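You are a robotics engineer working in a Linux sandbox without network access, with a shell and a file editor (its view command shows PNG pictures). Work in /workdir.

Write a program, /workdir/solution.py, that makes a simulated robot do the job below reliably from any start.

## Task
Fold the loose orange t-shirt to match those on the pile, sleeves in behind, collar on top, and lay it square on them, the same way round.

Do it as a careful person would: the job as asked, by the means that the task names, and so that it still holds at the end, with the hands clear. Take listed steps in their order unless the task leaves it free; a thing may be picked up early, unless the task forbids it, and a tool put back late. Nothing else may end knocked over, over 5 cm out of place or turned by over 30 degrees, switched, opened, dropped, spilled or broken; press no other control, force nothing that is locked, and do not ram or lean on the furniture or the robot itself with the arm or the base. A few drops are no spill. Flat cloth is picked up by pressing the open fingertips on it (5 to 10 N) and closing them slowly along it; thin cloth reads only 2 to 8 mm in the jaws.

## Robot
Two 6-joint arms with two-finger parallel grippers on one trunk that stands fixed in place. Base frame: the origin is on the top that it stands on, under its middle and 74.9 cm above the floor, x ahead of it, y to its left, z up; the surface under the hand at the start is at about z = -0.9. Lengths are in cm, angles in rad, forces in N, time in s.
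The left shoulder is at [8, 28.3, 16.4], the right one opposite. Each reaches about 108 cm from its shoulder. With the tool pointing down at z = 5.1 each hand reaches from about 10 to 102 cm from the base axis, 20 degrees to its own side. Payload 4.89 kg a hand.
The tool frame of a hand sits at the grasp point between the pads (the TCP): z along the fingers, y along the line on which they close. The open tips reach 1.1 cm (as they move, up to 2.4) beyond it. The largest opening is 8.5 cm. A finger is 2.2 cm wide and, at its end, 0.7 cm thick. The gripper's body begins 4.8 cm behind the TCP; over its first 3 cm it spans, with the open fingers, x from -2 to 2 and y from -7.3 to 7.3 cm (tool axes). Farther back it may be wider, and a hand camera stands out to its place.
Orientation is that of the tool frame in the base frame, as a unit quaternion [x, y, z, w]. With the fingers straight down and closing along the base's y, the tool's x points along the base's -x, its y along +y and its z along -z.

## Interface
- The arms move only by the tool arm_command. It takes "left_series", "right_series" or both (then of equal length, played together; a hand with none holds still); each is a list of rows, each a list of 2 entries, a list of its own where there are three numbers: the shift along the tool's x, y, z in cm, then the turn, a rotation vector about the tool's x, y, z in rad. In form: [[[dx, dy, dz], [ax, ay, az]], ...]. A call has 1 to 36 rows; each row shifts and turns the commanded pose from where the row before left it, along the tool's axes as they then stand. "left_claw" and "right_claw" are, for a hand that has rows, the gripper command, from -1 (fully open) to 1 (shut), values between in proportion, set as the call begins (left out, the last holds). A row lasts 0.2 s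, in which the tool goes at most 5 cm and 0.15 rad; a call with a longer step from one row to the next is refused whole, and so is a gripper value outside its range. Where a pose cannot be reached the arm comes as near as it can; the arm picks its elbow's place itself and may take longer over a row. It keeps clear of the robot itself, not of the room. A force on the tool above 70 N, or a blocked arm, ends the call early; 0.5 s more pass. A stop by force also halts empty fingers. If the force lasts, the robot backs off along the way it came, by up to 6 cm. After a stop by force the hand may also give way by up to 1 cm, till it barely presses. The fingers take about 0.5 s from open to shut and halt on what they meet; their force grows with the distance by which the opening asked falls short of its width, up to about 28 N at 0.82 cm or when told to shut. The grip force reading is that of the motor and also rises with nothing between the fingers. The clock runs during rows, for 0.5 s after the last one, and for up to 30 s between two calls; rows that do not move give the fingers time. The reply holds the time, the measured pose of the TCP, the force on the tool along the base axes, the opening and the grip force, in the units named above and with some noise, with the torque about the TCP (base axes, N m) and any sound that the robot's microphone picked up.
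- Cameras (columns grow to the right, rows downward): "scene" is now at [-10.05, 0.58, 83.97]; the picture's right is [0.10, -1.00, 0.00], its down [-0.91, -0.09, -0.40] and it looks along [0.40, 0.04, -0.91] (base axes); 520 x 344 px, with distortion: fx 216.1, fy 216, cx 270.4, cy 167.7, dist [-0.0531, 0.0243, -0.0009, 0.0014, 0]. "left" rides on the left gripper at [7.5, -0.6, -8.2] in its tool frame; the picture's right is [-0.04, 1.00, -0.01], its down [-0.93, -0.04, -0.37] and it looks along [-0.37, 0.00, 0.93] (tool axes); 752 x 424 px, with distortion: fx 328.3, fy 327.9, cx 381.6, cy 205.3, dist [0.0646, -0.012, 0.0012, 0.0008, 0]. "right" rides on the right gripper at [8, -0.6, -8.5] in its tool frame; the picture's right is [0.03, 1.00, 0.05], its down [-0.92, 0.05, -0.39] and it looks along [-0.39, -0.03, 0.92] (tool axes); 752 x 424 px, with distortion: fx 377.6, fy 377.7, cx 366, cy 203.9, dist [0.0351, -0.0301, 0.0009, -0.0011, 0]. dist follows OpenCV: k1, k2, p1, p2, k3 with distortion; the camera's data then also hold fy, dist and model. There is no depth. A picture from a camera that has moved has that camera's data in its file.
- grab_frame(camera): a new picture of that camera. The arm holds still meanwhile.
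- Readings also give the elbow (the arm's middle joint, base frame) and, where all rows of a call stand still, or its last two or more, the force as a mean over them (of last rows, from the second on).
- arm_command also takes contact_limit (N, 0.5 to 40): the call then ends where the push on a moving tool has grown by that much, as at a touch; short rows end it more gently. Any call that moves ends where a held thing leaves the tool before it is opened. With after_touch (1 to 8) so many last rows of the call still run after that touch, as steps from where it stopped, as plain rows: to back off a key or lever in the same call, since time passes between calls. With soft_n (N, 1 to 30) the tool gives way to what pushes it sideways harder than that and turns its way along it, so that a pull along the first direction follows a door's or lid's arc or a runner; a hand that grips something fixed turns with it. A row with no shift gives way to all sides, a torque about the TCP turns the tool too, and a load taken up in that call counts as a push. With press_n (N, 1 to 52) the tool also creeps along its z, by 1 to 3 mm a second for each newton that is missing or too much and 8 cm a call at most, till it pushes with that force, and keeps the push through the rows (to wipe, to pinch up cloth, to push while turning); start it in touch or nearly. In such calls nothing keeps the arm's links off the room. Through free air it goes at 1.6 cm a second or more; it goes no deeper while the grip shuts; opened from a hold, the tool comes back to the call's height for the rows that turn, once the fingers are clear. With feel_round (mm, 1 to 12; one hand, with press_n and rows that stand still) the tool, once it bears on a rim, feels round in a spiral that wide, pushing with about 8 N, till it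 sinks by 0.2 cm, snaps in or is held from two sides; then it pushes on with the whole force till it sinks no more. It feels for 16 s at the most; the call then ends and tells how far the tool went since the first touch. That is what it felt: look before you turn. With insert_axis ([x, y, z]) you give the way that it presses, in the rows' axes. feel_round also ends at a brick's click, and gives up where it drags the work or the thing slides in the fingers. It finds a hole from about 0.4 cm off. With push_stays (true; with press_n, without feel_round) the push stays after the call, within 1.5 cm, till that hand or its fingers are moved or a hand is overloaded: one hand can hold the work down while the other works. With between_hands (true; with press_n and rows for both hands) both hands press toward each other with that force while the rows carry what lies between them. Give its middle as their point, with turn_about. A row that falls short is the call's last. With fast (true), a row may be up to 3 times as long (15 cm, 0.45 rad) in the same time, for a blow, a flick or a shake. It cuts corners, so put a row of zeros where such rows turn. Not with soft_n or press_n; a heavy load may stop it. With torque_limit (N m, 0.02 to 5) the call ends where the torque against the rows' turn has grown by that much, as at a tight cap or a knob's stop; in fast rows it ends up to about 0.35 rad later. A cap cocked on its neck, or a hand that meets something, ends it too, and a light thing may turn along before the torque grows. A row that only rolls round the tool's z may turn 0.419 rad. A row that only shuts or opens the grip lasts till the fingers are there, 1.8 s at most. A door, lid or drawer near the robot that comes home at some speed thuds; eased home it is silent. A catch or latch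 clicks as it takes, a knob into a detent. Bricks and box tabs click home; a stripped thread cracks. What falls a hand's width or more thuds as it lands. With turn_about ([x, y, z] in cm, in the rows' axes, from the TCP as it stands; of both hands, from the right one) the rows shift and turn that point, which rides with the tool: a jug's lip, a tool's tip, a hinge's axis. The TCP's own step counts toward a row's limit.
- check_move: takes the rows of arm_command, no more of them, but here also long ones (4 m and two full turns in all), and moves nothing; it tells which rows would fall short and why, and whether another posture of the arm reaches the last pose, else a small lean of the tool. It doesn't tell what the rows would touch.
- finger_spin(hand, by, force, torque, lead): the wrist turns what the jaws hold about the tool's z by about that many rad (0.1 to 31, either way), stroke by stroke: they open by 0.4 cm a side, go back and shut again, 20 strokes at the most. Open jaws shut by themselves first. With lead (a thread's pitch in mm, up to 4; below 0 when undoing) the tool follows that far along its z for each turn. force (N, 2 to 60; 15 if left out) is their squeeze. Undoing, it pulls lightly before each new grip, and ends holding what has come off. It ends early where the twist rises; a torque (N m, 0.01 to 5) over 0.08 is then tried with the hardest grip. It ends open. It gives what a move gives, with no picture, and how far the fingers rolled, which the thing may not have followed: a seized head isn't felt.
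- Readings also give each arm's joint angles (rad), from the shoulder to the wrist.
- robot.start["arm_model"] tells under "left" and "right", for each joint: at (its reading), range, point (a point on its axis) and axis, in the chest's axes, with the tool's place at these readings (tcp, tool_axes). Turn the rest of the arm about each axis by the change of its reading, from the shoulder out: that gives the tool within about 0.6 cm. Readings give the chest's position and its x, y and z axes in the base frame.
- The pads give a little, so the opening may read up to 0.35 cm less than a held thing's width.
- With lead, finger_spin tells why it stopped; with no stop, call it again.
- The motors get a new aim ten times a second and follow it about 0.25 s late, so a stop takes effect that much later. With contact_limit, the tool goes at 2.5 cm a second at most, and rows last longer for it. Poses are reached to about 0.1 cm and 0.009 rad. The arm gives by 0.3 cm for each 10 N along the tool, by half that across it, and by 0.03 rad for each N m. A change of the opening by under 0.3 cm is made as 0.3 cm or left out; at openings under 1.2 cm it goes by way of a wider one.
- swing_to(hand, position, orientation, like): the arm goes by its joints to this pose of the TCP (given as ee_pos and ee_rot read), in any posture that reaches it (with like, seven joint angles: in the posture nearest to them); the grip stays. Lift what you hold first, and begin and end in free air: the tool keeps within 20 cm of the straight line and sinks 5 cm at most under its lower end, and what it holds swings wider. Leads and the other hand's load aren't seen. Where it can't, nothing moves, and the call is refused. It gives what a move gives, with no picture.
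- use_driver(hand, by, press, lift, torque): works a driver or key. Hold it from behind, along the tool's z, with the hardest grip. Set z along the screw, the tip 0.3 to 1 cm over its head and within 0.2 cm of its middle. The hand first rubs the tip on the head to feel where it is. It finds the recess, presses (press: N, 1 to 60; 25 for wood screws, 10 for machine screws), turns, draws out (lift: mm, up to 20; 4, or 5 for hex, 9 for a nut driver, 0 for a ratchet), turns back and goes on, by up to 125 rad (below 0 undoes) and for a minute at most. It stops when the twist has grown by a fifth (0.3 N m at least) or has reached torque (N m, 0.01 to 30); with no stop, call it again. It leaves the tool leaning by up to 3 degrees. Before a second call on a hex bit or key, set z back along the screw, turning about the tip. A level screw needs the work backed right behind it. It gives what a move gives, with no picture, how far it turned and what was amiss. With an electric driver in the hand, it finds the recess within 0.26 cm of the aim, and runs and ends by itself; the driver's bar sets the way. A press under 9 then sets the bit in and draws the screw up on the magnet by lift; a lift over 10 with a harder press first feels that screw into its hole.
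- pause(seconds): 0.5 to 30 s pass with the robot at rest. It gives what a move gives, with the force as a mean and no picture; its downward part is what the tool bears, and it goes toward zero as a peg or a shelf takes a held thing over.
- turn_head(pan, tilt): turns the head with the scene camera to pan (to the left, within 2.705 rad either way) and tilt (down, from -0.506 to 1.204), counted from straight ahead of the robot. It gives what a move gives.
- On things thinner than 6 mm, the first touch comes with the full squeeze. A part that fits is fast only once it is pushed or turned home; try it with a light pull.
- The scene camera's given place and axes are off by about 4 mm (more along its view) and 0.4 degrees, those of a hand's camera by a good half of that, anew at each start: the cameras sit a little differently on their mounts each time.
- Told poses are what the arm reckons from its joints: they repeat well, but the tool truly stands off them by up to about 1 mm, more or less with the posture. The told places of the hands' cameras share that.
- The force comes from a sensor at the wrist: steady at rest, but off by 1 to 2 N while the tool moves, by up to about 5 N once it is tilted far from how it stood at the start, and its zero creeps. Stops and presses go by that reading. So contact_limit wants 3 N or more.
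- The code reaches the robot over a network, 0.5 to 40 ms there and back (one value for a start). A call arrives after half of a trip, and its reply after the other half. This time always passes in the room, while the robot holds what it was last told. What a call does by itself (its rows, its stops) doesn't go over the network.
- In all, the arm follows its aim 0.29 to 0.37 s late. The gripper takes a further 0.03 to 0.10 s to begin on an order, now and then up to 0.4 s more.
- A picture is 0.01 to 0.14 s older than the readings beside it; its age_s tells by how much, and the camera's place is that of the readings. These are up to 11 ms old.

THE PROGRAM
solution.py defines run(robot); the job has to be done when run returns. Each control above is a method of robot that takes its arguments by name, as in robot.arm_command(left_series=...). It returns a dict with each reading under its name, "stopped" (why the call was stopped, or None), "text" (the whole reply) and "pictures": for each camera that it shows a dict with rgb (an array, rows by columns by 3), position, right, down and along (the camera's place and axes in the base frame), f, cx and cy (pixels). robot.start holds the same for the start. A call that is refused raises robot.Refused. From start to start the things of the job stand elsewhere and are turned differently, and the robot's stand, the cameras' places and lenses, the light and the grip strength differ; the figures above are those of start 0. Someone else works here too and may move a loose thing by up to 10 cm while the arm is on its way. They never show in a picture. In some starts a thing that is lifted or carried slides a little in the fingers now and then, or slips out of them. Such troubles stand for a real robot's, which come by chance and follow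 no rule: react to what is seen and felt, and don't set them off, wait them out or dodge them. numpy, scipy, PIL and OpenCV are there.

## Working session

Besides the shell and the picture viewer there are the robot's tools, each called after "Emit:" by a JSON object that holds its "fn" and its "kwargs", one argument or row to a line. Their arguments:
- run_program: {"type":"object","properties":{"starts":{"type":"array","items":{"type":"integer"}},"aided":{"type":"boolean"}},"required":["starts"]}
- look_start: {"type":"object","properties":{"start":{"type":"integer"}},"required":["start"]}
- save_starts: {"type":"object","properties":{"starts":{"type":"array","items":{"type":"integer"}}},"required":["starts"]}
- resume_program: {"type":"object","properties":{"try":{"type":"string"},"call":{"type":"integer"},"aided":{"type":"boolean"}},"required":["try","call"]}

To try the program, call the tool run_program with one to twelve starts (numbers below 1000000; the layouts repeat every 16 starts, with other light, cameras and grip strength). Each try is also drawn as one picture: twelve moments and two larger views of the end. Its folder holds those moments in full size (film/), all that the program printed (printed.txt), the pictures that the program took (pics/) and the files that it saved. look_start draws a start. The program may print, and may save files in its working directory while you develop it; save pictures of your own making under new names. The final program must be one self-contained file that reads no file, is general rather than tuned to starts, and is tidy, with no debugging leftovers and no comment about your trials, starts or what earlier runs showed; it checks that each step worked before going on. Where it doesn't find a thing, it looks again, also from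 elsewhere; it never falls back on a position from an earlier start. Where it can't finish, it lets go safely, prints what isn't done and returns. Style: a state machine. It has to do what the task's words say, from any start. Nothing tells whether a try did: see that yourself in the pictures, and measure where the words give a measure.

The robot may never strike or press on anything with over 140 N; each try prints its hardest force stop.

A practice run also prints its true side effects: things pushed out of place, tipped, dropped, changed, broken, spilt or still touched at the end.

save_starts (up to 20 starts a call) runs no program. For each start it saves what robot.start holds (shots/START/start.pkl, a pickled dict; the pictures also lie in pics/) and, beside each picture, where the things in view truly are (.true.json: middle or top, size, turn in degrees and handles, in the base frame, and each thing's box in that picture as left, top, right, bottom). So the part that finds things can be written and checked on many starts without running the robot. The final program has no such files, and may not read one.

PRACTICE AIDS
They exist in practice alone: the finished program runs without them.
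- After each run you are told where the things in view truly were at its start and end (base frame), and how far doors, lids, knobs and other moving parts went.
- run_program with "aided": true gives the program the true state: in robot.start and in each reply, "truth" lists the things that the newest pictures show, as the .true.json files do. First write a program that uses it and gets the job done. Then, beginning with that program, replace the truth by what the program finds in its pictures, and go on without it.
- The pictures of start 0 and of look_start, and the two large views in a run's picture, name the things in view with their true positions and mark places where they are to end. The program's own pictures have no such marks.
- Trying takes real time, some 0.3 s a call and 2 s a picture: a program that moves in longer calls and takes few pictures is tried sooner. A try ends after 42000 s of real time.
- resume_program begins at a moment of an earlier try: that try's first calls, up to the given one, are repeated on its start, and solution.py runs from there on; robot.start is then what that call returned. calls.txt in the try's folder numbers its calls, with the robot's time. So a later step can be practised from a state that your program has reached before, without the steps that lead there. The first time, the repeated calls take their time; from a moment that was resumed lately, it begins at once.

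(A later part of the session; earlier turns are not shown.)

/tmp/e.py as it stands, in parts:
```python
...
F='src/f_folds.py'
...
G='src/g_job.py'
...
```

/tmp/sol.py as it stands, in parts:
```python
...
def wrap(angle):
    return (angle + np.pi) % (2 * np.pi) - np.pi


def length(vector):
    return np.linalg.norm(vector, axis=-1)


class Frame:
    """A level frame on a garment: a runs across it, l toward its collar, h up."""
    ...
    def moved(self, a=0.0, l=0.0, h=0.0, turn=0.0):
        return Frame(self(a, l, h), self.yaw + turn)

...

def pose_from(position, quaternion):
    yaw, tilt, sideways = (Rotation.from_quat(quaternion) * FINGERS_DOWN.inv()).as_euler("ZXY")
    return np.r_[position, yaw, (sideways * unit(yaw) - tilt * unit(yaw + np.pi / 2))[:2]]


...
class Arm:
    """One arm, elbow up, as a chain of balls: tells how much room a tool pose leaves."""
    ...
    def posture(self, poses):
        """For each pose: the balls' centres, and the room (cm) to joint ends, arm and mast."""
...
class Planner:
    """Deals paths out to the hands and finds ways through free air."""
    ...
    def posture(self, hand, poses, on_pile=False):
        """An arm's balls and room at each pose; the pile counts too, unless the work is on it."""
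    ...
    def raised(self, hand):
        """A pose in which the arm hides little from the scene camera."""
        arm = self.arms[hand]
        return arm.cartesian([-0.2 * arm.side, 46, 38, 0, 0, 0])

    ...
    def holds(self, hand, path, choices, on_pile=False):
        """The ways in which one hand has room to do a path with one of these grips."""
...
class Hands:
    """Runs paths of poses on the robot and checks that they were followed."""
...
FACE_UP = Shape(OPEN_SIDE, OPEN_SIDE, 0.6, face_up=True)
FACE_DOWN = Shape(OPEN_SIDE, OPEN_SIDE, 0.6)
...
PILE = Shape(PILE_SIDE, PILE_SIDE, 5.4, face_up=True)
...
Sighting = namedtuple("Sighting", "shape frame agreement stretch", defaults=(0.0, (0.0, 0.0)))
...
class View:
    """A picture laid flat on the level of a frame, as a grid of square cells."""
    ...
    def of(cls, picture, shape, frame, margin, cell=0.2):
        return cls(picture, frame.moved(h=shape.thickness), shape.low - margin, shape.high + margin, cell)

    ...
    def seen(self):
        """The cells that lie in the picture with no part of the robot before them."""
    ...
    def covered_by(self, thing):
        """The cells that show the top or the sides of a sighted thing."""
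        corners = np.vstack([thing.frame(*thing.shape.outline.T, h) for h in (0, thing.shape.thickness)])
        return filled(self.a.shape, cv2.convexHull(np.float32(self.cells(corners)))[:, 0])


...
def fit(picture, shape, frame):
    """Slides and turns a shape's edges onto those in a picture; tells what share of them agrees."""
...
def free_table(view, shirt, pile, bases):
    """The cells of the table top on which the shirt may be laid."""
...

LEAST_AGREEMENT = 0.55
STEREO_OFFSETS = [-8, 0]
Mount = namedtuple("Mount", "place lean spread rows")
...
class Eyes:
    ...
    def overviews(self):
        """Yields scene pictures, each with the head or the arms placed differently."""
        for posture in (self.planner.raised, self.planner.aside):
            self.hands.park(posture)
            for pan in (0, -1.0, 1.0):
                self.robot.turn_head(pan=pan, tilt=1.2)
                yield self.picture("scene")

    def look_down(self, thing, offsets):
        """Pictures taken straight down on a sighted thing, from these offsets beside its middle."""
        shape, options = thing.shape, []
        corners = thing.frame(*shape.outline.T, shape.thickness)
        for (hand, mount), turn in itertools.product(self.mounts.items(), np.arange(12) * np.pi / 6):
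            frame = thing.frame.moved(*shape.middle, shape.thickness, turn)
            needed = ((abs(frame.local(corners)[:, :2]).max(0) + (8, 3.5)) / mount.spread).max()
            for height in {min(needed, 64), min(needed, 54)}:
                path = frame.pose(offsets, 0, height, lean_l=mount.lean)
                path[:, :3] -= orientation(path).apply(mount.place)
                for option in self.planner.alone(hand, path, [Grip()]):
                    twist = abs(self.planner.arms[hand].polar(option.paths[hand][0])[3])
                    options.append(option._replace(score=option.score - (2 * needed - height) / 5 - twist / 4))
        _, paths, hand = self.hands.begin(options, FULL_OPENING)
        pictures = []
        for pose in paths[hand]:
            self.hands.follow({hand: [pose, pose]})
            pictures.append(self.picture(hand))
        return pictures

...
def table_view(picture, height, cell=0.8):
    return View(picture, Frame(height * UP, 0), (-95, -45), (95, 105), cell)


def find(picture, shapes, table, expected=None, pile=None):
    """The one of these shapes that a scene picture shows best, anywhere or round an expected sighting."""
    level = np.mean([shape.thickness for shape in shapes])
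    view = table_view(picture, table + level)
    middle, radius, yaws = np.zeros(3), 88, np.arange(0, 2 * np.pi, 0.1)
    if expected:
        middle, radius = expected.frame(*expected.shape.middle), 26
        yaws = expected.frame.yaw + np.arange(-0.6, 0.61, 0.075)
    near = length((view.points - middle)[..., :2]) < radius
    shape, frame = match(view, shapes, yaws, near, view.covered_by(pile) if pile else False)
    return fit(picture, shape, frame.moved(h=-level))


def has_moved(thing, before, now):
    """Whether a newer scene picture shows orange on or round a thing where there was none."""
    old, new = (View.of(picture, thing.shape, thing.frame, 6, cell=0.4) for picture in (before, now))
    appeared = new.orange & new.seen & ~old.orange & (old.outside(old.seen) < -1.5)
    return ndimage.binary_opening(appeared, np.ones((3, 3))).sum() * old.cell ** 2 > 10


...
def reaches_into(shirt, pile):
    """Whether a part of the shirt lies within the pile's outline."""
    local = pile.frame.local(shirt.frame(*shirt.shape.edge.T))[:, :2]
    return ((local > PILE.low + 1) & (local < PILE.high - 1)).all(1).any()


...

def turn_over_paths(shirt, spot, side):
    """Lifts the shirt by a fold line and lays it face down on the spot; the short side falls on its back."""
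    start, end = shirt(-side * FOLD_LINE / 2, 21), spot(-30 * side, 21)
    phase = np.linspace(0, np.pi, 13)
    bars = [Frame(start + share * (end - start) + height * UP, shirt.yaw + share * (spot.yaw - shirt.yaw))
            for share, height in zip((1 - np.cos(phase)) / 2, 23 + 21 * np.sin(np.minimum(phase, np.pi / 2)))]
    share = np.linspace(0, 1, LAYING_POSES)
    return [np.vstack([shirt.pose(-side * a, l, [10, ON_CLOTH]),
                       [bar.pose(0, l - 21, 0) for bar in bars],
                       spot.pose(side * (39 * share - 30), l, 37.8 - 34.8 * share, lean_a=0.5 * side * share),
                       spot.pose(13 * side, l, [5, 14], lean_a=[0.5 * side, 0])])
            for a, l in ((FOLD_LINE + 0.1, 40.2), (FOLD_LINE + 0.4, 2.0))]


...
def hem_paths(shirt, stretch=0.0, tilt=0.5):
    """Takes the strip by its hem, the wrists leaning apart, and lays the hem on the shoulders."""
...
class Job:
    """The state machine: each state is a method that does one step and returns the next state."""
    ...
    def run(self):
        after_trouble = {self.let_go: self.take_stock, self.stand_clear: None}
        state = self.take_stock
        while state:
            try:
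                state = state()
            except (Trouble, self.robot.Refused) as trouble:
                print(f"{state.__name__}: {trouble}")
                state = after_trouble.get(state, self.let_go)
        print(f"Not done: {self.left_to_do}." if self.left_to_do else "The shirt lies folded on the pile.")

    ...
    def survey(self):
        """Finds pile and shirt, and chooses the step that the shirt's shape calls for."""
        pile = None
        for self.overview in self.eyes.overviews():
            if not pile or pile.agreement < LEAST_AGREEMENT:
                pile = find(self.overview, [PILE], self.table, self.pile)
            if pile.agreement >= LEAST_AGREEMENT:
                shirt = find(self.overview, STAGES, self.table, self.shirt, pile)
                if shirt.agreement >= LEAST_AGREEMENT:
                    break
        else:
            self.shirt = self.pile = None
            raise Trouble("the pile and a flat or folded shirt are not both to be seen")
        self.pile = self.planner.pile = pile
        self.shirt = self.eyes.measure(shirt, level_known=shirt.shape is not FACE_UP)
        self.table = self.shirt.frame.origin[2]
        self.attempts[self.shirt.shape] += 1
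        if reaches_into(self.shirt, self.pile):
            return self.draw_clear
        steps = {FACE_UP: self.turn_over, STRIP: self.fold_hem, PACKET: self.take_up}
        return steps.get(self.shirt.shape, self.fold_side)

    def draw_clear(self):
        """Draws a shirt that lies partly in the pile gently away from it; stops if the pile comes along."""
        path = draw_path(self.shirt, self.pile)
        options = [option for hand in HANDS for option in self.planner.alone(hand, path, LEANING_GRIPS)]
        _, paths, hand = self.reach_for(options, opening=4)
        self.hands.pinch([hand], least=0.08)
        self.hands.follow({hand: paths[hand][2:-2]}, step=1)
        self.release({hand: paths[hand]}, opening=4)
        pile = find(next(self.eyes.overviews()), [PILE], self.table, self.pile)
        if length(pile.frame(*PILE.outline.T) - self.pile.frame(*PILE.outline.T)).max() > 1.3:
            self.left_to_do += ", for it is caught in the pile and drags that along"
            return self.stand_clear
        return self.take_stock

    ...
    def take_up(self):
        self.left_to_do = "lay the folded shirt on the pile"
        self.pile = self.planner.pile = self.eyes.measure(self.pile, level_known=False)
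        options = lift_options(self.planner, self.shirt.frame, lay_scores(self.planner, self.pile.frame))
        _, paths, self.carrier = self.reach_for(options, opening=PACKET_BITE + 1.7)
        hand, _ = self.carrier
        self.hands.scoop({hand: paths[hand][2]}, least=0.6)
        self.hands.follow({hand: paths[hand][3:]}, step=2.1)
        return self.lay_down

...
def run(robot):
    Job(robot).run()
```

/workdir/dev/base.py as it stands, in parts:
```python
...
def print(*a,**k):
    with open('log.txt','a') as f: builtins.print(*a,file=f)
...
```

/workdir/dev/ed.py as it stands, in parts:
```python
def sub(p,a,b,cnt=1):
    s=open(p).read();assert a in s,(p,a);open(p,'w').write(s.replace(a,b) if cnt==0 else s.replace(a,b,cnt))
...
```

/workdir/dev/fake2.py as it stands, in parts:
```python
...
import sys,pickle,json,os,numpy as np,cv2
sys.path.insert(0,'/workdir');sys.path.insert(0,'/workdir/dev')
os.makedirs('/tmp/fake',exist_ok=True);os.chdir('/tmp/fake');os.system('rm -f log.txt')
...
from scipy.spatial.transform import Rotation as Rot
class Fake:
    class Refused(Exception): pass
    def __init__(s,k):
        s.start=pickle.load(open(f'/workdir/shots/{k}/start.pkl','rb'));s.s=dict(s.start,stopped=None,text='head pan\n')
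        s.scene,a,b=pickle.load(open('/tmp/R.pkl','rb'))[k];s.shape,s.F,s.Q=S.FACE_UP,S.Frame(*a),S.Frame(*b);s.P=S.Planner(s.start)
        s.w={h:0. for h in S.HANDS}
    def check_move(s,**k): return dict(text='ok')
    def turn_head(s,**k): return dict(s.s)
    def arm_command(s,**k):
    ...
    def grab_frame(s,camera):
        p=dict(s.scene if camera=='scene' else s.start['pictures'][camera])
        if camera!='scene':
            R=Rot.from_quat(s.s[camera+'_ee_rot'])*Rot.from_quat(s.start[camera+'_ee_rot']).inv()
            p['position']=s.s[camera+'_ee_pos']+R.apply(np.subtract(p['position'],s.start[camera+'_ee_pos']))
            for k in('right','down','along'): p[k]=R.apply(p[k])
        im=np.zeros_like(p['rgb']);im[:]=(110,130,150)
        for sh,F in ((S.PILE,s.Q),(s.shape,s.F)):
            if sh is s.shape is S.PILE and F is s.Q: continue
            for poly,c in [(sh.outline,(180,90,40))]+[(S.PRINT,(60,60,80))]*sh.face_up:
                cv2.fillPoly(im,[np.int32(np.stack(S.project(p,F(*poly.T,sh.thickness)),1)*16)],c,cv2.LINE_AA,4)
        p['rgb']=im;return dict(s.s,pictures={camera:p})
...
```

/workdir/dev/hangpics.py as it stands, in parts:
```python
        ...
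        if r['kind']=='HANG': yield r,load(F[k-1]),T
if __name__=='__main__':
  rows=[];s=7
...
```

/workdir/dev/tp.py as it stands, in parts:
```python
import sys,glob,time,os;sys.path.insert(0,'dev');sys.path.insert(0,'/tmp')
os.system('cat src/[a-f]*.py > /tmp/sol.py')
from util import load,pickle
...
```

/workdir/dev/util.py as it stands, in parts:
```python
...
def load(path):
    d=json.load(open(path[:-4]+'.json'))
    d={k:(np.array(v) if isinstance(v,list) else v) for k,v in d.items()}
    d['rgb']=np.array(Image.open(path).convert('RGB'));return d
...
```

View /tmp/m.png

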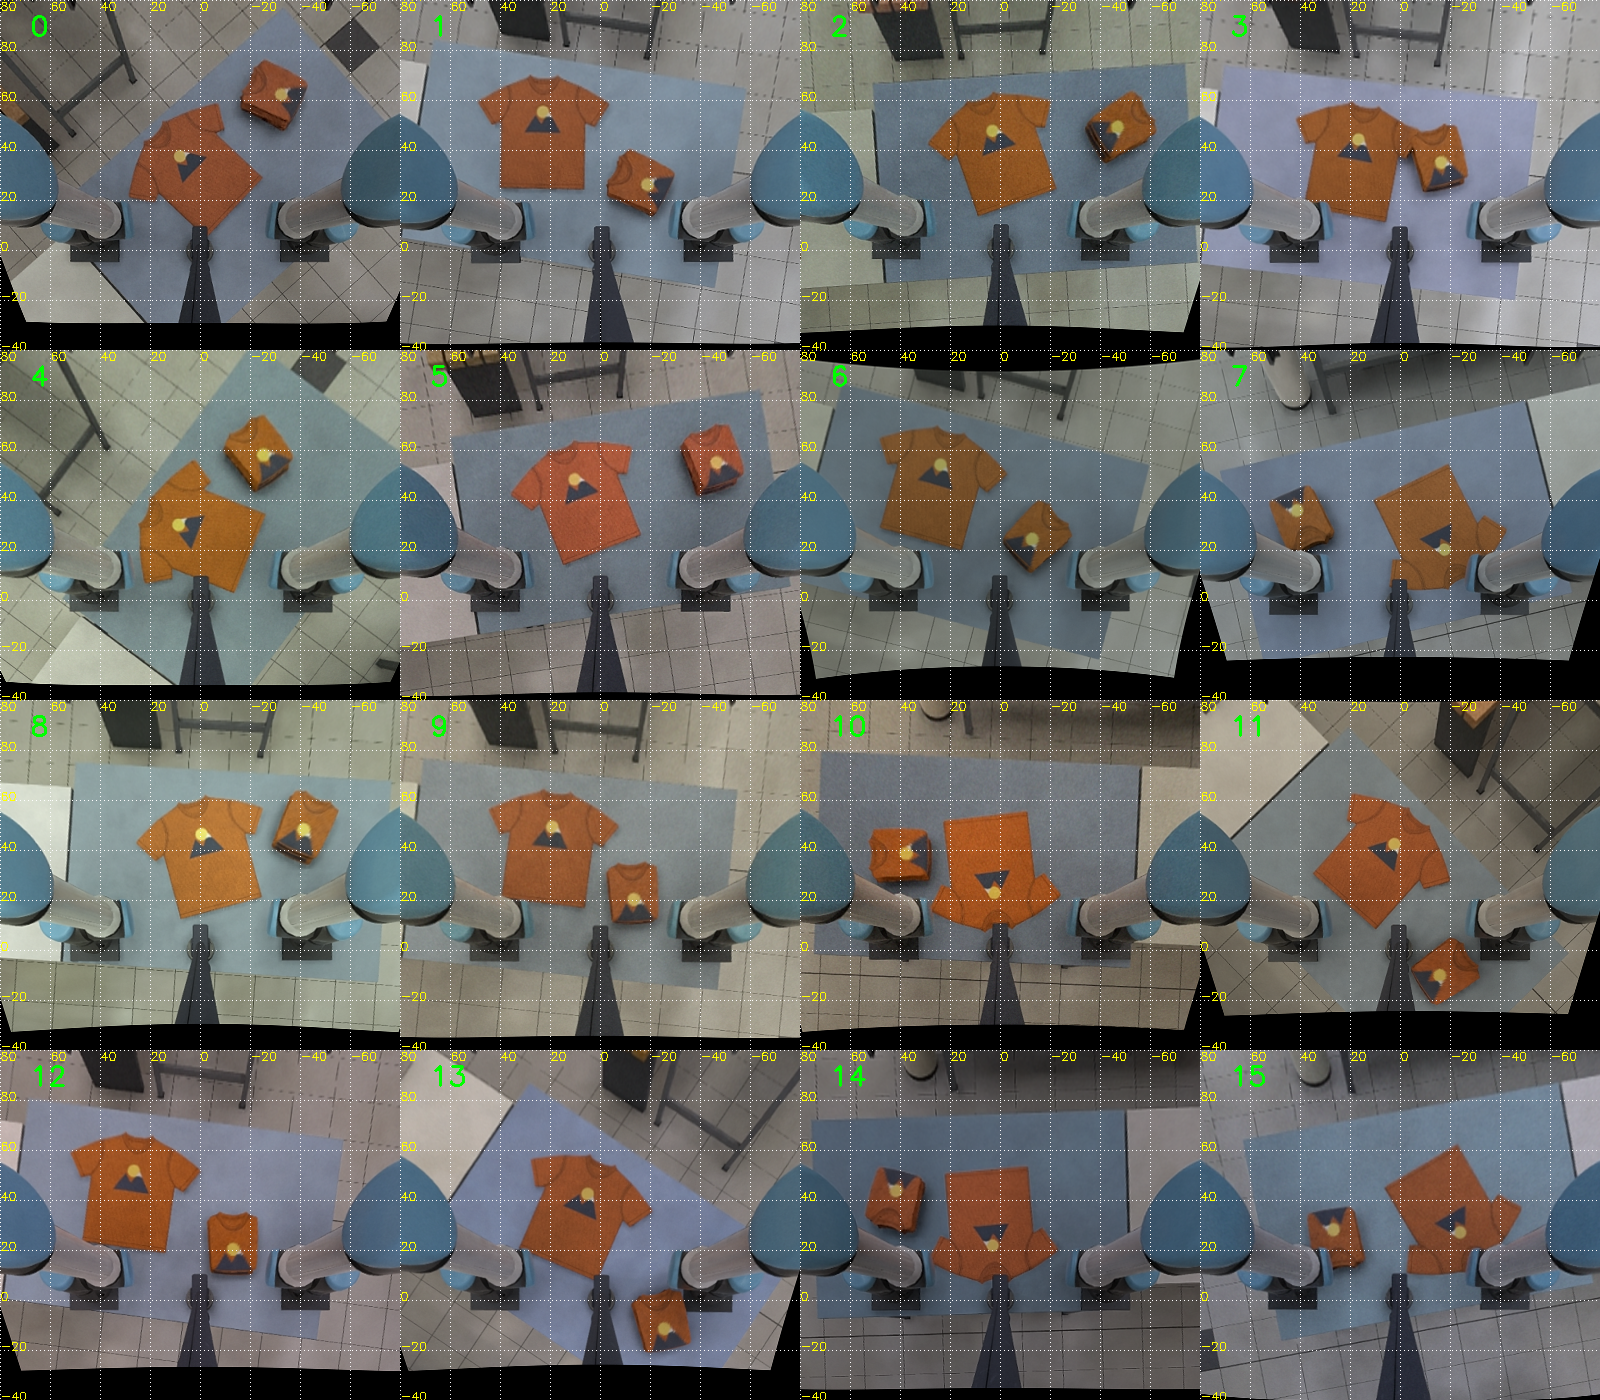

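```bash
cd /workdir && cat > dev/fake3.py <<'E'
"""fake3.py seeds...: kinematic fake robot on random layouts"""
import sys,pickle,json,os,io,contextlib,time,numpy as np,cv2,importlib.util
cv2.setNumThreads(1)
sys.path.insert(0,'/workdir/dev');os.chdir('/workdir')
from util import load
sp=importlib.util.spec_from_file_location('m','/tmp/sol.py');S=importlib.util.module_from_spec(sp);sp.loader.exec_module(S)
from scipy.spatial.transform import Rotation as Rot
L=pickle.load(open('dev/L.pkl','rb'))
src=open('dev/fake2.py').read();exec(src[src.index('class Fake'):src.index('r=Fake')].replace("im[:]=(110,130,150)","im[:]=(170,165,150);s.paint(im,p)"))
class Rand(Fake):
    def __init__(s,seed):
        k=seed%16;g=np.random.default_rng(seed)
        s.start=pickle.load(open(f'shots/{k}/start.pkl','rb'));s.s=dict(s.start,stopped=None,text='head pan\n');s.P=S.Planner(s.start);s.w={h:0. for h in S.HANDS}
        f,a,b=L[k];s.scene=load(f);F,Q=S.Frame(*a),S.Frame(*b);F.origin[2]=Q.origin[2]=0
        p=dict(s.scene,robot=np.vstack([S.Arm.MAST]+[np.c_[A.posture(s.P.raised(h)[None])[0][0],S.Arm.RADII] for h,A in s.P.arms.items()]))
        v=S.table_view(p,0);fr=S.free_table(v,S.Sighting(S.FACE_UP,F),S.Sighting(S.PILE,Q),[])
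        s.box=cv2.boxPoints(cv2.minAreaRect(np.float32(v.points[fr][:,:2]).copy()))
        def ok(P,m):
            P=P[::6,:2]
            return all(cv2.pointPolygonTest(s.box,tuple(map(float,q)),True)>1 for q in P) and min(abs(P-A.base[:2]).max(1).min() for A in s.P.arms.values())>m and S.length(P).min()>m-4.5
        for i in range(5000):
            s.F=F.moved(0,22).moved(*g.uniform(-5,5,2),turn=g.uniform(-.25,.25)).moved(0,-22)
            s.Q=S.Frame(Q(0,34)+np.r_[g.uniform(-9,9,2),0],s.F.yaw+g.uniform(-1.7,1.5)).moved(0,-34)
            A,B=s.F(*S.FACE_DOWN.edge.T),s.Q(*S.PILE.edge.T)
            if ok(A,9.5) and ok(B,10.5) and S.length(A[::3,None]-B[::3]).min()>1.5 and not S.reaches_into(S.Sighting(S.FACE_UP,s.F),S.Sighting(S.PILE,s.Q)): break
        else: s.F,s.Q=F,Q
        s.shape=S.FACE_UP
    def paint(s,im,p):
        h,w=im.shape[:2];u,v=np.meshgrid(np.arange(w),np.arange(h))
        K=np.array([[p['f'],0,p['cx']],[0,p['fy'],p['cy']],[0,0,1]]);x=cv2.undistortPoints(np.float32(np.c_[u.ravel(),v.ravel()])[:,None],K,np.array(p['dist']))[:,0]
        r=np.array(p['along'])+x[:,:1]*p['right']+x[:,1:]*p['down'];P=(p['position']-r*p['position'][2]/r[:,2:])[:,:2]-s.box[0]
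        c=np.linalg.solve(np.array([s.box[1]-s.box[0],s.box[3]-s.box[0]]).T,P.T);im[((c>0)&(c<1)).all(0).reshape(h,w)]=(110,130,150)
def after(name,f):
    g=getattr(S.Job,name)
    def h(s):
        x=g(s);f(s);return x
    h.__name__=name;setattr(S.Job,name,h)
def put(sh,F): r.shape,r.F=sh,F
def jit(F,d,t): return F.moved(0,22).moved(*G.normal(0,d,2),turn=G.normal(0,t)).moved(0,-22)
after('turn_over',lambda j:put(j.shirt.shape,jit(j.shirt.frame,1.2,.04)));after('fold_side',lambda j:put(S.STRIP,jit(r.F,.3,.01)));after('fold_hem',lambda j:put(S.PACKET,r.F));after('lay_down',lambda j:put(S.PILE,r.Q.moved(h=2.2)))
_b=S.Hands.begin
def begin(s,*a,**k):
    o=_b(s,*a,**k);n=sys._getframe(1).f_code.co_name
    if n=='reach_for': n=sys._getframe(2).f_code.co_name
    if n!='look_down': SC.append('%s %.1f'%(n.split('_')[-1],o.score))
    return o
S.Hands.begin=begin;S.Job.MAX_ROUNDS=8
if __name__=='__main__':
  for seed in map(int,sys.argv[1:]):
    r=Rand(seed);G=np.random.default_rng(seed);SC=[];t=time.time();w=lambda F:round(np.degrees(S.wrap(F.yaw)))
    d=f'{seed} ({seed%16}) shirt {r.F(0,22)[:2].round()} {w(r.F)} pile {r.Q(0,34)[:2].round()} {w(r.Q)}'
    with contextlib.redirect_stdout(io.StringIO()) as o: S.run(r)
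    T=[l for l in o.getvalue().split('\n') if l and not l.startswith('The shirt')]
    print('BAD' if 'Not done' in o.getvalue() else 'ok ',d,*SC,'%.0fs'%(time.time()-t),*dict.fromkeys(T),flush=True)
E
cat src/*.py > /tmp/sol.py; export OMP_NUM_THREADS=1 OPENBLAS_NUM_THREADS=1; (timeout 560 python dev/fake3.py $(seq 0 31) > /tmp/r0.txt 2>&1 &) ; timeout 560 python dev/fake3.py $(seq 32 63) > /tmp/r1.txt 2>&1; sleep 5; cat /tmp/r0.txt /tmp/r1.txt | cut -c1-260
```

```text
ok  0 (0) shirt [32.  0.] 61 pile [ 67. -24.] 83 over -6.1 side 2.9 hem 0.7 up 4.0 down 4.0 smooth 2.8 9s
ok  1 (1) shirt [51. 23.] -12 pile [ 33. -18.] -31 over -2.4 side 4.0 hem 2.5 up 4.0 down 4.0 smooth 2.8 14s
ok  2 (2) shirt [37.  2.] 29 pile [ 39. -44.] 65 over -2.0 side 4.0 hem 3.8 up 4.0 down 4.0 smooth 2.8 18s
ok  3 (3) shirt [40. 20.] -21 pile [ 31. -14.] 37 over -4.6 side 3.2 hem 1.2 up 1.9 down 1.9 smooth 2.8 8s
ok  4 (4) shirt [24.  3.] 74 pile [ 64. -19.] 1 over -7.5 side 4.0 hem 3.4 up 4.0 down 4.0 smooth 2.8 8s
ok  5 (5) shirt [45.  6.] 22 pile [ 49. -50.] -5 over 0.0 side 4.0 hem 4.1 up 2.5 down 2.5 smooth 2.8 17s
ok  6 (6) shirt [43. 26.] -19 pile [22. -5.] -1 over -7.4 side 4.0 hem 3.4 up 2.1 down 2.1 smooth 2.3 10s
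ok  7 (7) shirt [ 31. -12.] -163 pile [37. 38.] 133 over -5.5 side 3.4 hem 3.8 up 2.8 down 2.8 smooth 1.7 15s
ok  8 (8) shirt [42.  0.] 9 pile [ 52. -33.] -16 over 0.3 side 1.3 hem 3.7 up 3.5 down 3.5 smooth 2.8 14s
ok  9 (9) shirt [45. 16.] -21 pile [ 20. -13.] -106 over -1.3 side 4.0 hem 2.3 up 3.6 down 3.6 smooth 2.8 9s
ok  10 (10) shirt [32.  4.] -180 pile [38. 35.] -153 over -0.5 side 1.6 hem 2.8 up 4.0 down 4.0 smooth 1.6 13s
BAD 11 (11) shirt [39. 10.] -39 pile [-17. -24.] 34 12s survey: the pile and a flat or folded shirt are not both to be seen Not done: fold the shirt and lay it on the pile.
ok  12 (12) shirt [47. 28.] -17 pile [ 16. -15.] -72 over -2.2 side 4.0 hem 3.6 up 2.7 down 2.7 smooth 0.1 13s
ok  13 (13) shirt [38.  5.] -36 pile [ -6. -14.] -112 over 0.0 side 4.0 hem 2.7 up -4.8 down -4.8 smooth -3.7 13s
ok  14 (14) shirt [31.  7.] -170 pile [43. 42.] -167 over 0.8 side 4.0 hem 4.6 up 4.0 down 4.0 smooth 2.8 13s
ok  15 (15) shirt [ 33. -17.] -151 pile [31. 29.] -94 over -6.2 side 3.0 hem 3.4 up 2.4 down 2.8 smooth 2.5 14s
ok  16 (0) shirt [30.  1.] 60 pile [ 55. -26.] 37 over -7.3 side 1.4 hem 4.0 up 4.0 down 4.0 smooth 2.8 8s
ok  17 (1) shirt [43. 20.] 0 pile [ 23. -20.] -27 over -2.8 side 4.0 hem 3.4 up 3.2 down 3.2 smooth 2.1 16s
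ok  18 (2) shirt [41.  2.] 13 pile [ 39. -37.] 19 over -2.8 side 4.0 hem 2.4 up -0.5 down -0.5 smooth 1.6 17s
ok  19 (3) shirt [41. 18.] -17 pile [ 27. -18.] 17 over 0.6 side 4.0 hem 3.5 up 1.5 down 1.5 smooth 1.0 9s
ok  20 (4) shirt [25.  7.] 74 pile [ 55. -19.] 26 over -16.7 side 2.6 hem 4.3 up 4.0 down 4.0 smooth 2.8 8s
ok  21 (5) shirt [43.  5.] 27 pile [ 46. -40.] 110 over -0.4 side 4.0 hem 6.2 up 4.0 down 4.0 smooth 2.8 16s
ok  22 (6) shirt [42. 28.] -27 pile [ 27. -15.] 56 over -3.9 side 3.7 hem 2.2 up 1.5 down 1.5 smooth 2.4 10s
ok  23 (7) shirt [ 32. -16.] -148 pile [29. 35.] 179 over -4.0 side 4.0 hem 2.2 up 0.7 down 0.7 smooth -1.1 13s
ok  24 (8) shirt [37. -1.] 17 pile [ 47. -38.] 24 over -2.1 side 2.1 hem 4.3 up 2.5 down 2.5 smooth 2.8 19s
ok  25 (9) shirt [44. 21.] -17 pile [ 22. -11.] 30 over -1.9 side 4.0 hem 3.5 up 4.0 down 4.0 smooth 2.8 9s
ok  26 (10) shirt [32.  4.] 174 pile [39. 44.] 177 over 1.2 side 3.5 hem 3.3 up 2.8 down 2.8 smooth 2.8 16s
ok  27 (11) shirt [37. 12.] -48 pile [ -0. -19.] -112 over 0.3 side 1.0 hem 5.2 up -0.6 down -0.6 smooth -2.9 12s
ok  28 (12) shirt [46. 22.] -7 pile [ 27. -15.] 45 over -2.4 side 4.0 hem 3.4 up 1.0 down 1.0 smooth 1.6 11s
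ok  29 (13) shirt [33. 10.] -37 pile [-13. -18.] -21 over 0.2 side 1.5 hem 5.5 up 3.8 down 3.8 smooth 1.2 15s
ok  30 (14) shirt [31.  1.] 173 pile [38. 45.] -126 over 0.9 side 4.0 hem 5.2 up 4.0 down 4.0 smooth 2.5 20s
ok  31 (15) shirt [ 34. -17.] -152 pile [15. 20.] 166 over -3.9 side 4.0 hem 2.7 up 2.8 down 2.8 smooth -1.5 16s
ok  32 (0) shirt [32.  4.] 34 pile [ 66. -24.] 34 over -7.1 side 3.0 hem -0.5 up 4.0 down 4.0 smooth 2.8 11s
ok  33 (1) shirt [48. 24.] 10 pile [ 21. -13.] -21 over -6.0 side 2.9 hem 2.6 up 2.5 down 2.5 smooth 2.8 14s
ok  34 (2) shirt [41.  6.] 12 pile [ 49. -46.] 59 over 0.7 side 1.8 hem 4.7 up 4.0 down 4.0 smooth 2.8 15s
ok  35 (3) shirt [38. 21.] -9 pile [ 28. -12.] -8 over -4.7 side 4.0 hem 3.4 up 3.3 down 3.3 smooth 2.8 8s
ok  36 (4) shirt [23.  1.] 80 pile [ 54. -18.] 76 over -14.7 side 2.3 hem 2.2 up 4.0 down 4.0 smooth 2.8 7s
ok  37 (5) shirt [43.  6.] 9 pile [ 57. -46.] -6 over 0.9 side 1.8 hem 5.5 up 3.2 down 3.2 smooth 2.8 17s
ok  38 (6) shirt [43. 26.] -9 pile [26. -6.] -99 over -16.4 side 3.9 hem 1.3 up 4.0 down 4.0 smooth 2.8 9s
ok  39 (7) shirt [ 33. -17.] -142 pile [32. 41.] -118 over -5.3 side 4.0 hem 3.8 up 4.0 down 4.0 smooth -0.3 14s
ok  40 (8) shirt [36. -3.] 17 pile [ 51. -46.] -60 over -1.3 side 4.0 hem 3.4 up 4.0 down 4.0 smooth 2.8 21s
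ok  41 (9) shirt [42. 20.] -12 pile [24. -8.] 49 over -4.6 side 2.9 hem 2.2 up 2.5 down 2.5 smooth 2.8 8s
ok  42 (10) shirt [28.  6.] -166 pile [33. 47.] -100 over 1.7 side 4.0 hem 5.2 up 4.0 down 4.0 smooth 0.9 15s
BAD 43 (11) shirt [36. 10.] -44 pile [-17. -21.] 33 12s survey: the pile and a flat or folded shirt are not both to be seen Not done: fold the shirt and lay it on the pile.
ok  44 (12) shirt [40. 31.] -11 pile [ 30. -18.] 49 over -13.1 side 4.0 hem 3.3 up 1.1 down 1.1 smooth 2.2 15s
ok  45 (13) shirt [34.  6.] -26 pile [ -5. -21.] 31 over -5.0 side 4.0 hem 3.7 up 4.0 down 4.0 smooth -0.2 20s
ok  46 (14) shirt [34.  8.] 178 pile [39. 48.] 96 over 0.3 side 4.0 hem 5.5 up 4.0 down 4.0 smooth 2.8 14s
ok  47 (15) shirt [ 34. -18.] -152 pile [29. 33.] -94 over -4.7 side 4.0 hem 3.4 up 2.8 down 2.8 smooth 1.0 16s
ok  48 (0) shirt [32.  3.] 47 pile [ 62. -24.] 108 over -15.9 side 3.5 hem 5.0 up 4.0 down 4.0 smooth 2.8 11s
ok  49 (1) shirt [48. 24.] -5 pile [ 27. -12.] -100 over -4.8 side 4.0 hem 3.5 up 4.0 down 4.0 smooth 2.8 11s
ok  50 (2) shirt [44. -1.] 21 pile [ 55. -51.] 42 over 0.4 side 4.0 hem 3.9 up 4.0 down 4.0 smooth 2.8 16s
ok  51 (3) shirt [39. 21.] -13 pile [ 44. -20.] -35 over -6.5 side 2.9 hem 3.0 up 4.0 down 4.0 smooth 2.8 10s
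ok  52 (4) shirt [24. -3.] 61 pile [ 64. -14.] 51 over -9.4 side 2.5 hem 2.1 up 4.0 down 4.0 smooth 2.8 9s
ok  53 (5) shirt [41. 13.] 17 pile [ 61. -49.] 41 over 0.4 side 4.0 hem 5.5 up 4.0 down 4.0 smooth 2.8 21s
ok  54 (6) shirt [46. 28.] -28 pile [ 25. -22.] -41 over -1.0 side 4.0 hem 3.4 up 4.0 down 4.0 smooth 2.5 14s
ok  55 (7) shirt [ 28. -10.] -156 pile [30. 29.] 111 over -25.6 side 2.6 hem 3.4 up 3.3 down 3.3 smooth 1.6 19s
ok  56 (8) shirt [34. -6.] 28 pile [ 51. -38.] -26 over -5.5 side 4.0 hem 5.0 up 3.2 down 3.2 smooth 2.8 24s
ok  57 (9) shirt [41. 18.] 3 pile [ 18. -14.] -66 over -3.0 side 4.0 hem 3.8 up 3.6 down 3.6 smooth 1.9 11s
ok  58 (10) shirt [34.  2.] -173 pile [43. 39.] 139 over 3.2 side 4.0 hem 4.5 up 4.0 down 4.0 smooth 2.8 12s
ok  59 (11) shirt [39. 10.] -33 pile [-15. -22.] -110 over 1.3 side 4.0 hem 4.5 up -0.8 down -0.8 smooth 2.0 13s
ok  60 (12) shirt [46. 21.] -11 pile [18. -9.] -105 over -2.9 side 4.0 hem 2.3 up 4.0 down 4.0 smooth 2.5 11s
ok  61 (13) shirt [36.  2.] -32 pile [ -5. -20.] -18 over -0.6 side 4.0 hem 3.7 up 3.5 down 3.5 smooth -0.0 14s
ok  62 (14) shirt [28.  5.] -168 pile [33. 43.] -95 over 1.5 side 4.0 hem 4.7 up 4.0 down 4.0 smooth 1.2 13s
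ok  63 (15) shirt [ 35. -20.] -153 pile [31. 24.] -161 over -10.0 side 4.0 hem 3.1 up 2.8 down 2.8 smooth 2.3 15s
```

```bash
cd /workdir && cat > /tmp/d.py <<'E'
import sys;sys.path.insert(0,'dev')
import fake3 as f;from fake3 import *
r=f.r=Rand(11);j=S.Job(r);ims=[]
for p in j.eyes.overviews():
    pile=S.find(p,[S.PILE],0);sh=S.find(p,S.STAGES,0,None,pile)
    print(pile.frame(0,34),pile.agreement,sh.frame(0,22),sh.agreement);ims.append(p['rgb'])
cv2.imwrite('/tmp/m.png',np.hstack(ims[:3])[...,::-1])
E
python /tmp/d.py
```

```text
[34.41840611 -5.93479866  0.        ] 0.5280898876404494 [38.8672982   9.54818783  0.        ] 1.0
[34.41840611 -5.93479866  0.        ] 0.5280898876404494 [38.8672982   9.54818783  0.        ] 1.0
[34.41840611 -5.93479866  0.        ] 0.5280898876404494 [38.8672982   9.54818783  0.        ] 1.0
[34.41840611 -5.93479866  0.        ] 0.5280898876404494 [38.87740973  9.5349485   0.        ] 1.0
[34.41840611 -5.93479866  0.        ] 0.5280898876404494 [38.87740973  9.5349485   0.        ] 1.0
[34.41840611 -5.93479866  0.        ] 0.5280898876404494 [38.87740973  9.5349485   0.        ] 1.0
```

View /tmp/m.png

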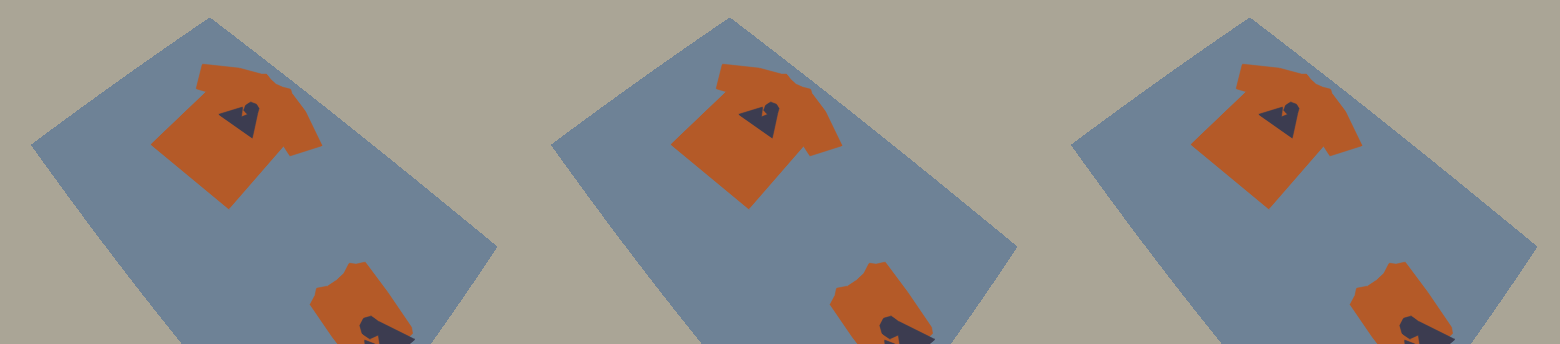

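```bash
cd /workdir && for n in PILE FACE_UP HALF STRIP PACKET; do echo $n FIND $(grep -h "FIND $n" runs/0{30,33,43}_*/log.txt | sed 's/.*agree //; s/ .*//' | sort | head -14 | tr '\n' ' '); echo $n MEAS $(grep -h "MEASURE $n" runs/0{30,33,43}_*/log.txt | sed 's/.*agree //; s/ .*//' | sort | head -10 | tr '\n' ' '); done; grep "FIND PILE.*agree 0.[0-7]" runs/0{30,33,43}_*/log.txt | head -20
```

```text
PILE FIND 0.74 0.76 0.76 0.76 0.76 0.77 0.77 0.78 0.78 0.79 0.79 0.79 0.79 0.80
PILE MEAS 1.00 1.00 1.00 1.00 1.00 1.00 1.00 1.00 1.00 1.00
FACE_UP FIND 0.70 0.94 0.99 1.00 1.00 1.00 1.00 1.00 1.00 1.00 1.00 1.00 1.00 1.00
FACE_UP MEAS 0.80 0.94 1.00 1.00 1.00 1.00 1.00 1.00 1.00 1.00
HALF FIND 0.71 0.78 0.78 0.81 0.92 0.93 0.94 0.98 0.98 0.98 0.98 0.99 0.99 0.99
HALF MEAS 0.82 0.83 0.87 0.88 0.95 0.97 0.98 0.99 0.99 0.99
STRIP FIND 0.97 0.98 0.98 0.98 1.00 1.00 1.00 1.00 1.00 1.00 1.00 1.00 1.00 1.00
STRIP MEAS 0.98 1.00 1.00 1.00 1.00 1.00 1.00 1.00 1.00 1.00
PACKET FIND 0.94 0.94 0.95 0.96 0.97 0.97 0.97 0.97 0.97 0.97 0.98 0.99 0.99 0.99
PACKET MEAS 0.97 0.97 0.97 0.98 0.98 0.99 0.99 0.99 0.99 0.99
runs/030_start1008/log.txt:[ 586] FIND PILE [ 61.4 -28.4  -1.2] 63 agree 0.79 [0. 0.]
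runs/030_start1008/log.txt:[ 828] FIND PILE [ 61.4 -28.4  -1.2] 63 agree 0.79 [0. 0.]
runs/030_start1008/log.txt:[1147] FIND PILE [ 61.4 -28.4  -1.2] 63 agree 0.79 [0. 0.]
runs/030_start1013/log.txt:[   5] FIND PILE [ 54.5 -42.8   0. ] 20 agree 0.76 [0. 0.]
runs/030_start1013/log.txt:[ 584] FIND PILE [ 55.1 -43.2  -0.7] 20 agree 0.74 [0. 0.]
runs/030_start1013/log.txt:[ 802] FIND PILE [ 55.2 -43.2  -0.7] 20 agree 0.78 [0. 0.]
runs/030_start1013/log.txt:[1133] FIND PILE [ 55.1 -43.2  -0.7] 20 agree 0.78 [0. 0.]
runs/033_start1038/log.txt:[   4] FIND PILE [36.5 39.4  0. ] 166 agree 0.79 [0. 0.]
runs/033_start1038/log.txt:[ 507] FIND PILE [36.7 39.6 -0.3] 166 agree 0.77 [0. 0.]
runs/033_start1038/log.txt:[ 681] FIND PILE [36.7 39.6 -0.3] 166 agree 0.76 [0. 0.]
runs/043_start1054/log.txt:[ 574] FIND PILE [37.1 40.4 -1.1] 166 agree 0.77 [0. 0.]
runs/043_start1054/log.txt:[ 739] FIND PILE [37.2 40.4 -1.1] 166 agree 0.76 [0. 0.]
runs/043_start1054/log.txt:[1112] FIND PILE [37.2 40.4 -1.1] 166 agree 0.76 [0. 0.]
```

```bash
cd /workdir && python - <<'E'
import sys;sys.path.insert(0,'dev')
from ed import *
p='src/e_eyes.py'
sub(p,"LEAST_AGREEMENT = 0.55\n","LEAST_AGREEMENT, PILE_AGREEMENT = 0.55, 0.65\n")
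sub(p,"def find(picture, shapes, table, expected=None, pile=None):","def find(picture, shapes, table, expected=None, other=None):")
sub(p,"view.covered_by(pile) if pile else False)","view.covered_by(other) if other else False)")
sub(p,"def has_moved(",'''def find_pile(picture, table, expected):
    """The pile, or None. A shirt that lies spread out is left out of the search, as a sleeve looks much like it."""
    spread = None if expected else find(picture, [FACE_UP], table)
    pile = find(picture, [PILE], table, expected, spread if spread and spread.agreement > 0.8 else None)
    return pile if pile.agreement >= PILE_AGREEMENT else None


def has_moved(''')
p='src/g_job.py'
sub(p,'''            if not pile or pile.agreement < LEAST_AGREEMENT:
                pile = find(self.overview, [PILE], self.table, self.pile)
            if pile.agreement >= LEAST_AGREEMENT:
''','''            pile = pile or find_pile(self.overview, self.table, self.pile)
            if pile:
''')
sub('dev/fake3.py',"    def paint(",'''    def turn_head(s,pan,tilt):
        R=Rot.from_euler('z',pan-getattr(s,'pan',0));s.pan=pan
        for k in('right','down','along'): s.scene[k]=R.apply(s.scene[k])
        return dict(s.s)
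    def paint(''')
E
cat src/*.py > /tmp/sol.py; export OMP_NUM_THREADS=1 OPENBLAS_NUM_THREADS=1; (timeout 570 python dev/fake3.py 11 43 $(seq 64 99) > /tmp/r0.txt 2>&1 &) ; timeout 570 python dev/fake3.py $(seq 100 137) > /tmp/r1.txt 2>&1; sleep 5; cat /tmp/r0.txt /tmp/r1.txt | wc -l; head -2 /tmp/r0.txt; cat /tmp/r0.txt /tmp/r1.txt | grep -v "[0-9]s$" | cut -c1-300
```

```text
75
ok  11 (11) shirt [39. 10.] -39 pile [-17. -24.] 34 over 2.8 side 4.0 hem 5.0 up 4.0 down 4.0 smooth 2.2 12s
ok  43 (11) shirt [36. 10.] -44 pile [-17. -21.] 33 over 1.4 side 4.0 hem 5.8 up 3.6 down 3.6 smooth 2.8 13s
BAD 75 (11) shirt [36.  7.] -49 pile [-15. -18.] 0 over 0.6 side 4.0 hem 4.3 up 0.3 down 0.3 smooth 1.4 13s Not done: set the shirt square on the pile.
BAD 91 (11) shirt [34.  4.] -40 pile [-13. -12.] -125 23s survey: the pile and a flat or folded shirt are not both to be seen Not done: fold the shirt and lay it on the pile.
BAD 125 (13) shirt [36.  5.] -28 pile [-15. -21.] 9 over -0.6 side 4.0 15s fold_hem: no way to reach the work Not done: fold the shirt and lay it on the pile.
ok  129 (1) shirt [44. 24.] 10 pile [32. -9.] 58 over -18.0 side 2.3 hem 0.7 up 2.5 down 2.5 smooth 2.8 11s fold_hem: no way to reach the work
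```

```bash
cd /workdir && cat > /tmp/d.py <<'E'
import sys;sys.path.insert(0,'dev')
import fake3 as f;from fake3 import *
r=f.r=Rand(91);j=S.Job(r);ims=[]
for p in j.eyes.overviews():
    sp=S.find(p,[S.FACE_UP],0);pile=S.find(p,[S.PILE],0,None,sp)
    print(pile.frame(0,34),pile.agreement,S.fit(p,S.PILE,r.Q).agreement);v=S.table_view(p,5.4,.4);ims.append(np.uint8(v.rgb*(.4+.6*v.seen[...,None]))[::-1])
r=f.r=Rand(75);f.G=np.random.default_rng(75);f.SC=[]
_o=S.overhang
def o(p,Q):
    v=S.View.of(p,S.STACK,Q,10);ims.append(cv2.resize(np.uint8(v.rgb*(.4+.6*v.seen[...,None]))[::-1],ims[0].shape[1::-1]));print(S.fit(p,S.STACK,Q).agreement,p['position']);return _o(p,Q)
S.overhang=o;S.run(r)
cv2.imwrite('/tmp/m.png',np.hstack(ims[:2]+ims[-1:])[...,::-1])
r=f.r=Rand(125);f.G=np.random.default_rng(125);f.SC=[];S.Job.MAX_ROUNDS=3;S.run(r);print(r.F(0,22),np.degrees(r.F.yaw))
P=r.P
for t in (.5,0):
  for h in S.HANDS:
    for path in S.hem_paths(r.F,0,t): print(t,h,[round(x.room,1) for x in P.holds(h,path,S.HEM_GRIPS)])
E
python /tmp/d.py
```

```text
[-15.54500726 -15.15490371   0.        ] 0.6283185840707964 1.0
[-15.49222508 -14.70393493   0.        ] 0.6447368421052632 1.0
[-12.15916065 -14.49486626   0.        ] 0.5977011494252874 0.0
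[-13.44705921 -13.41885064   0.        ] 0.5345911949685535 1.0
[-15.49222508 -14.70393493   0.        ] 0.6447368421052632 1.0
[-13.07854868 -12.44894113   0.        ] 0.5164835164835165 0.0
0.6629213483146067 [-11.61179824 -18.12547696  43.59833981]
The shirt is turned by 0 degrees and overhangs the pile by 3.1 cm.
Not done: set the shirt square on the pile.
fold_hem: no way to reach the work
Not done: fold the shirt and lay it on the pile.
[55.53735331 19.10518448  0.8       ] 262.3359688610233
0.5 left [4.0, 4.0, np.float64(3.0)]
0.5 left [4.0, 4.0, 4.0]
0.5 right []
0.5 right []
0 left [4.0, 4.0, 4.0]
0 left [4.0, 4.0, 4.0]
0 right []
0 right []
```

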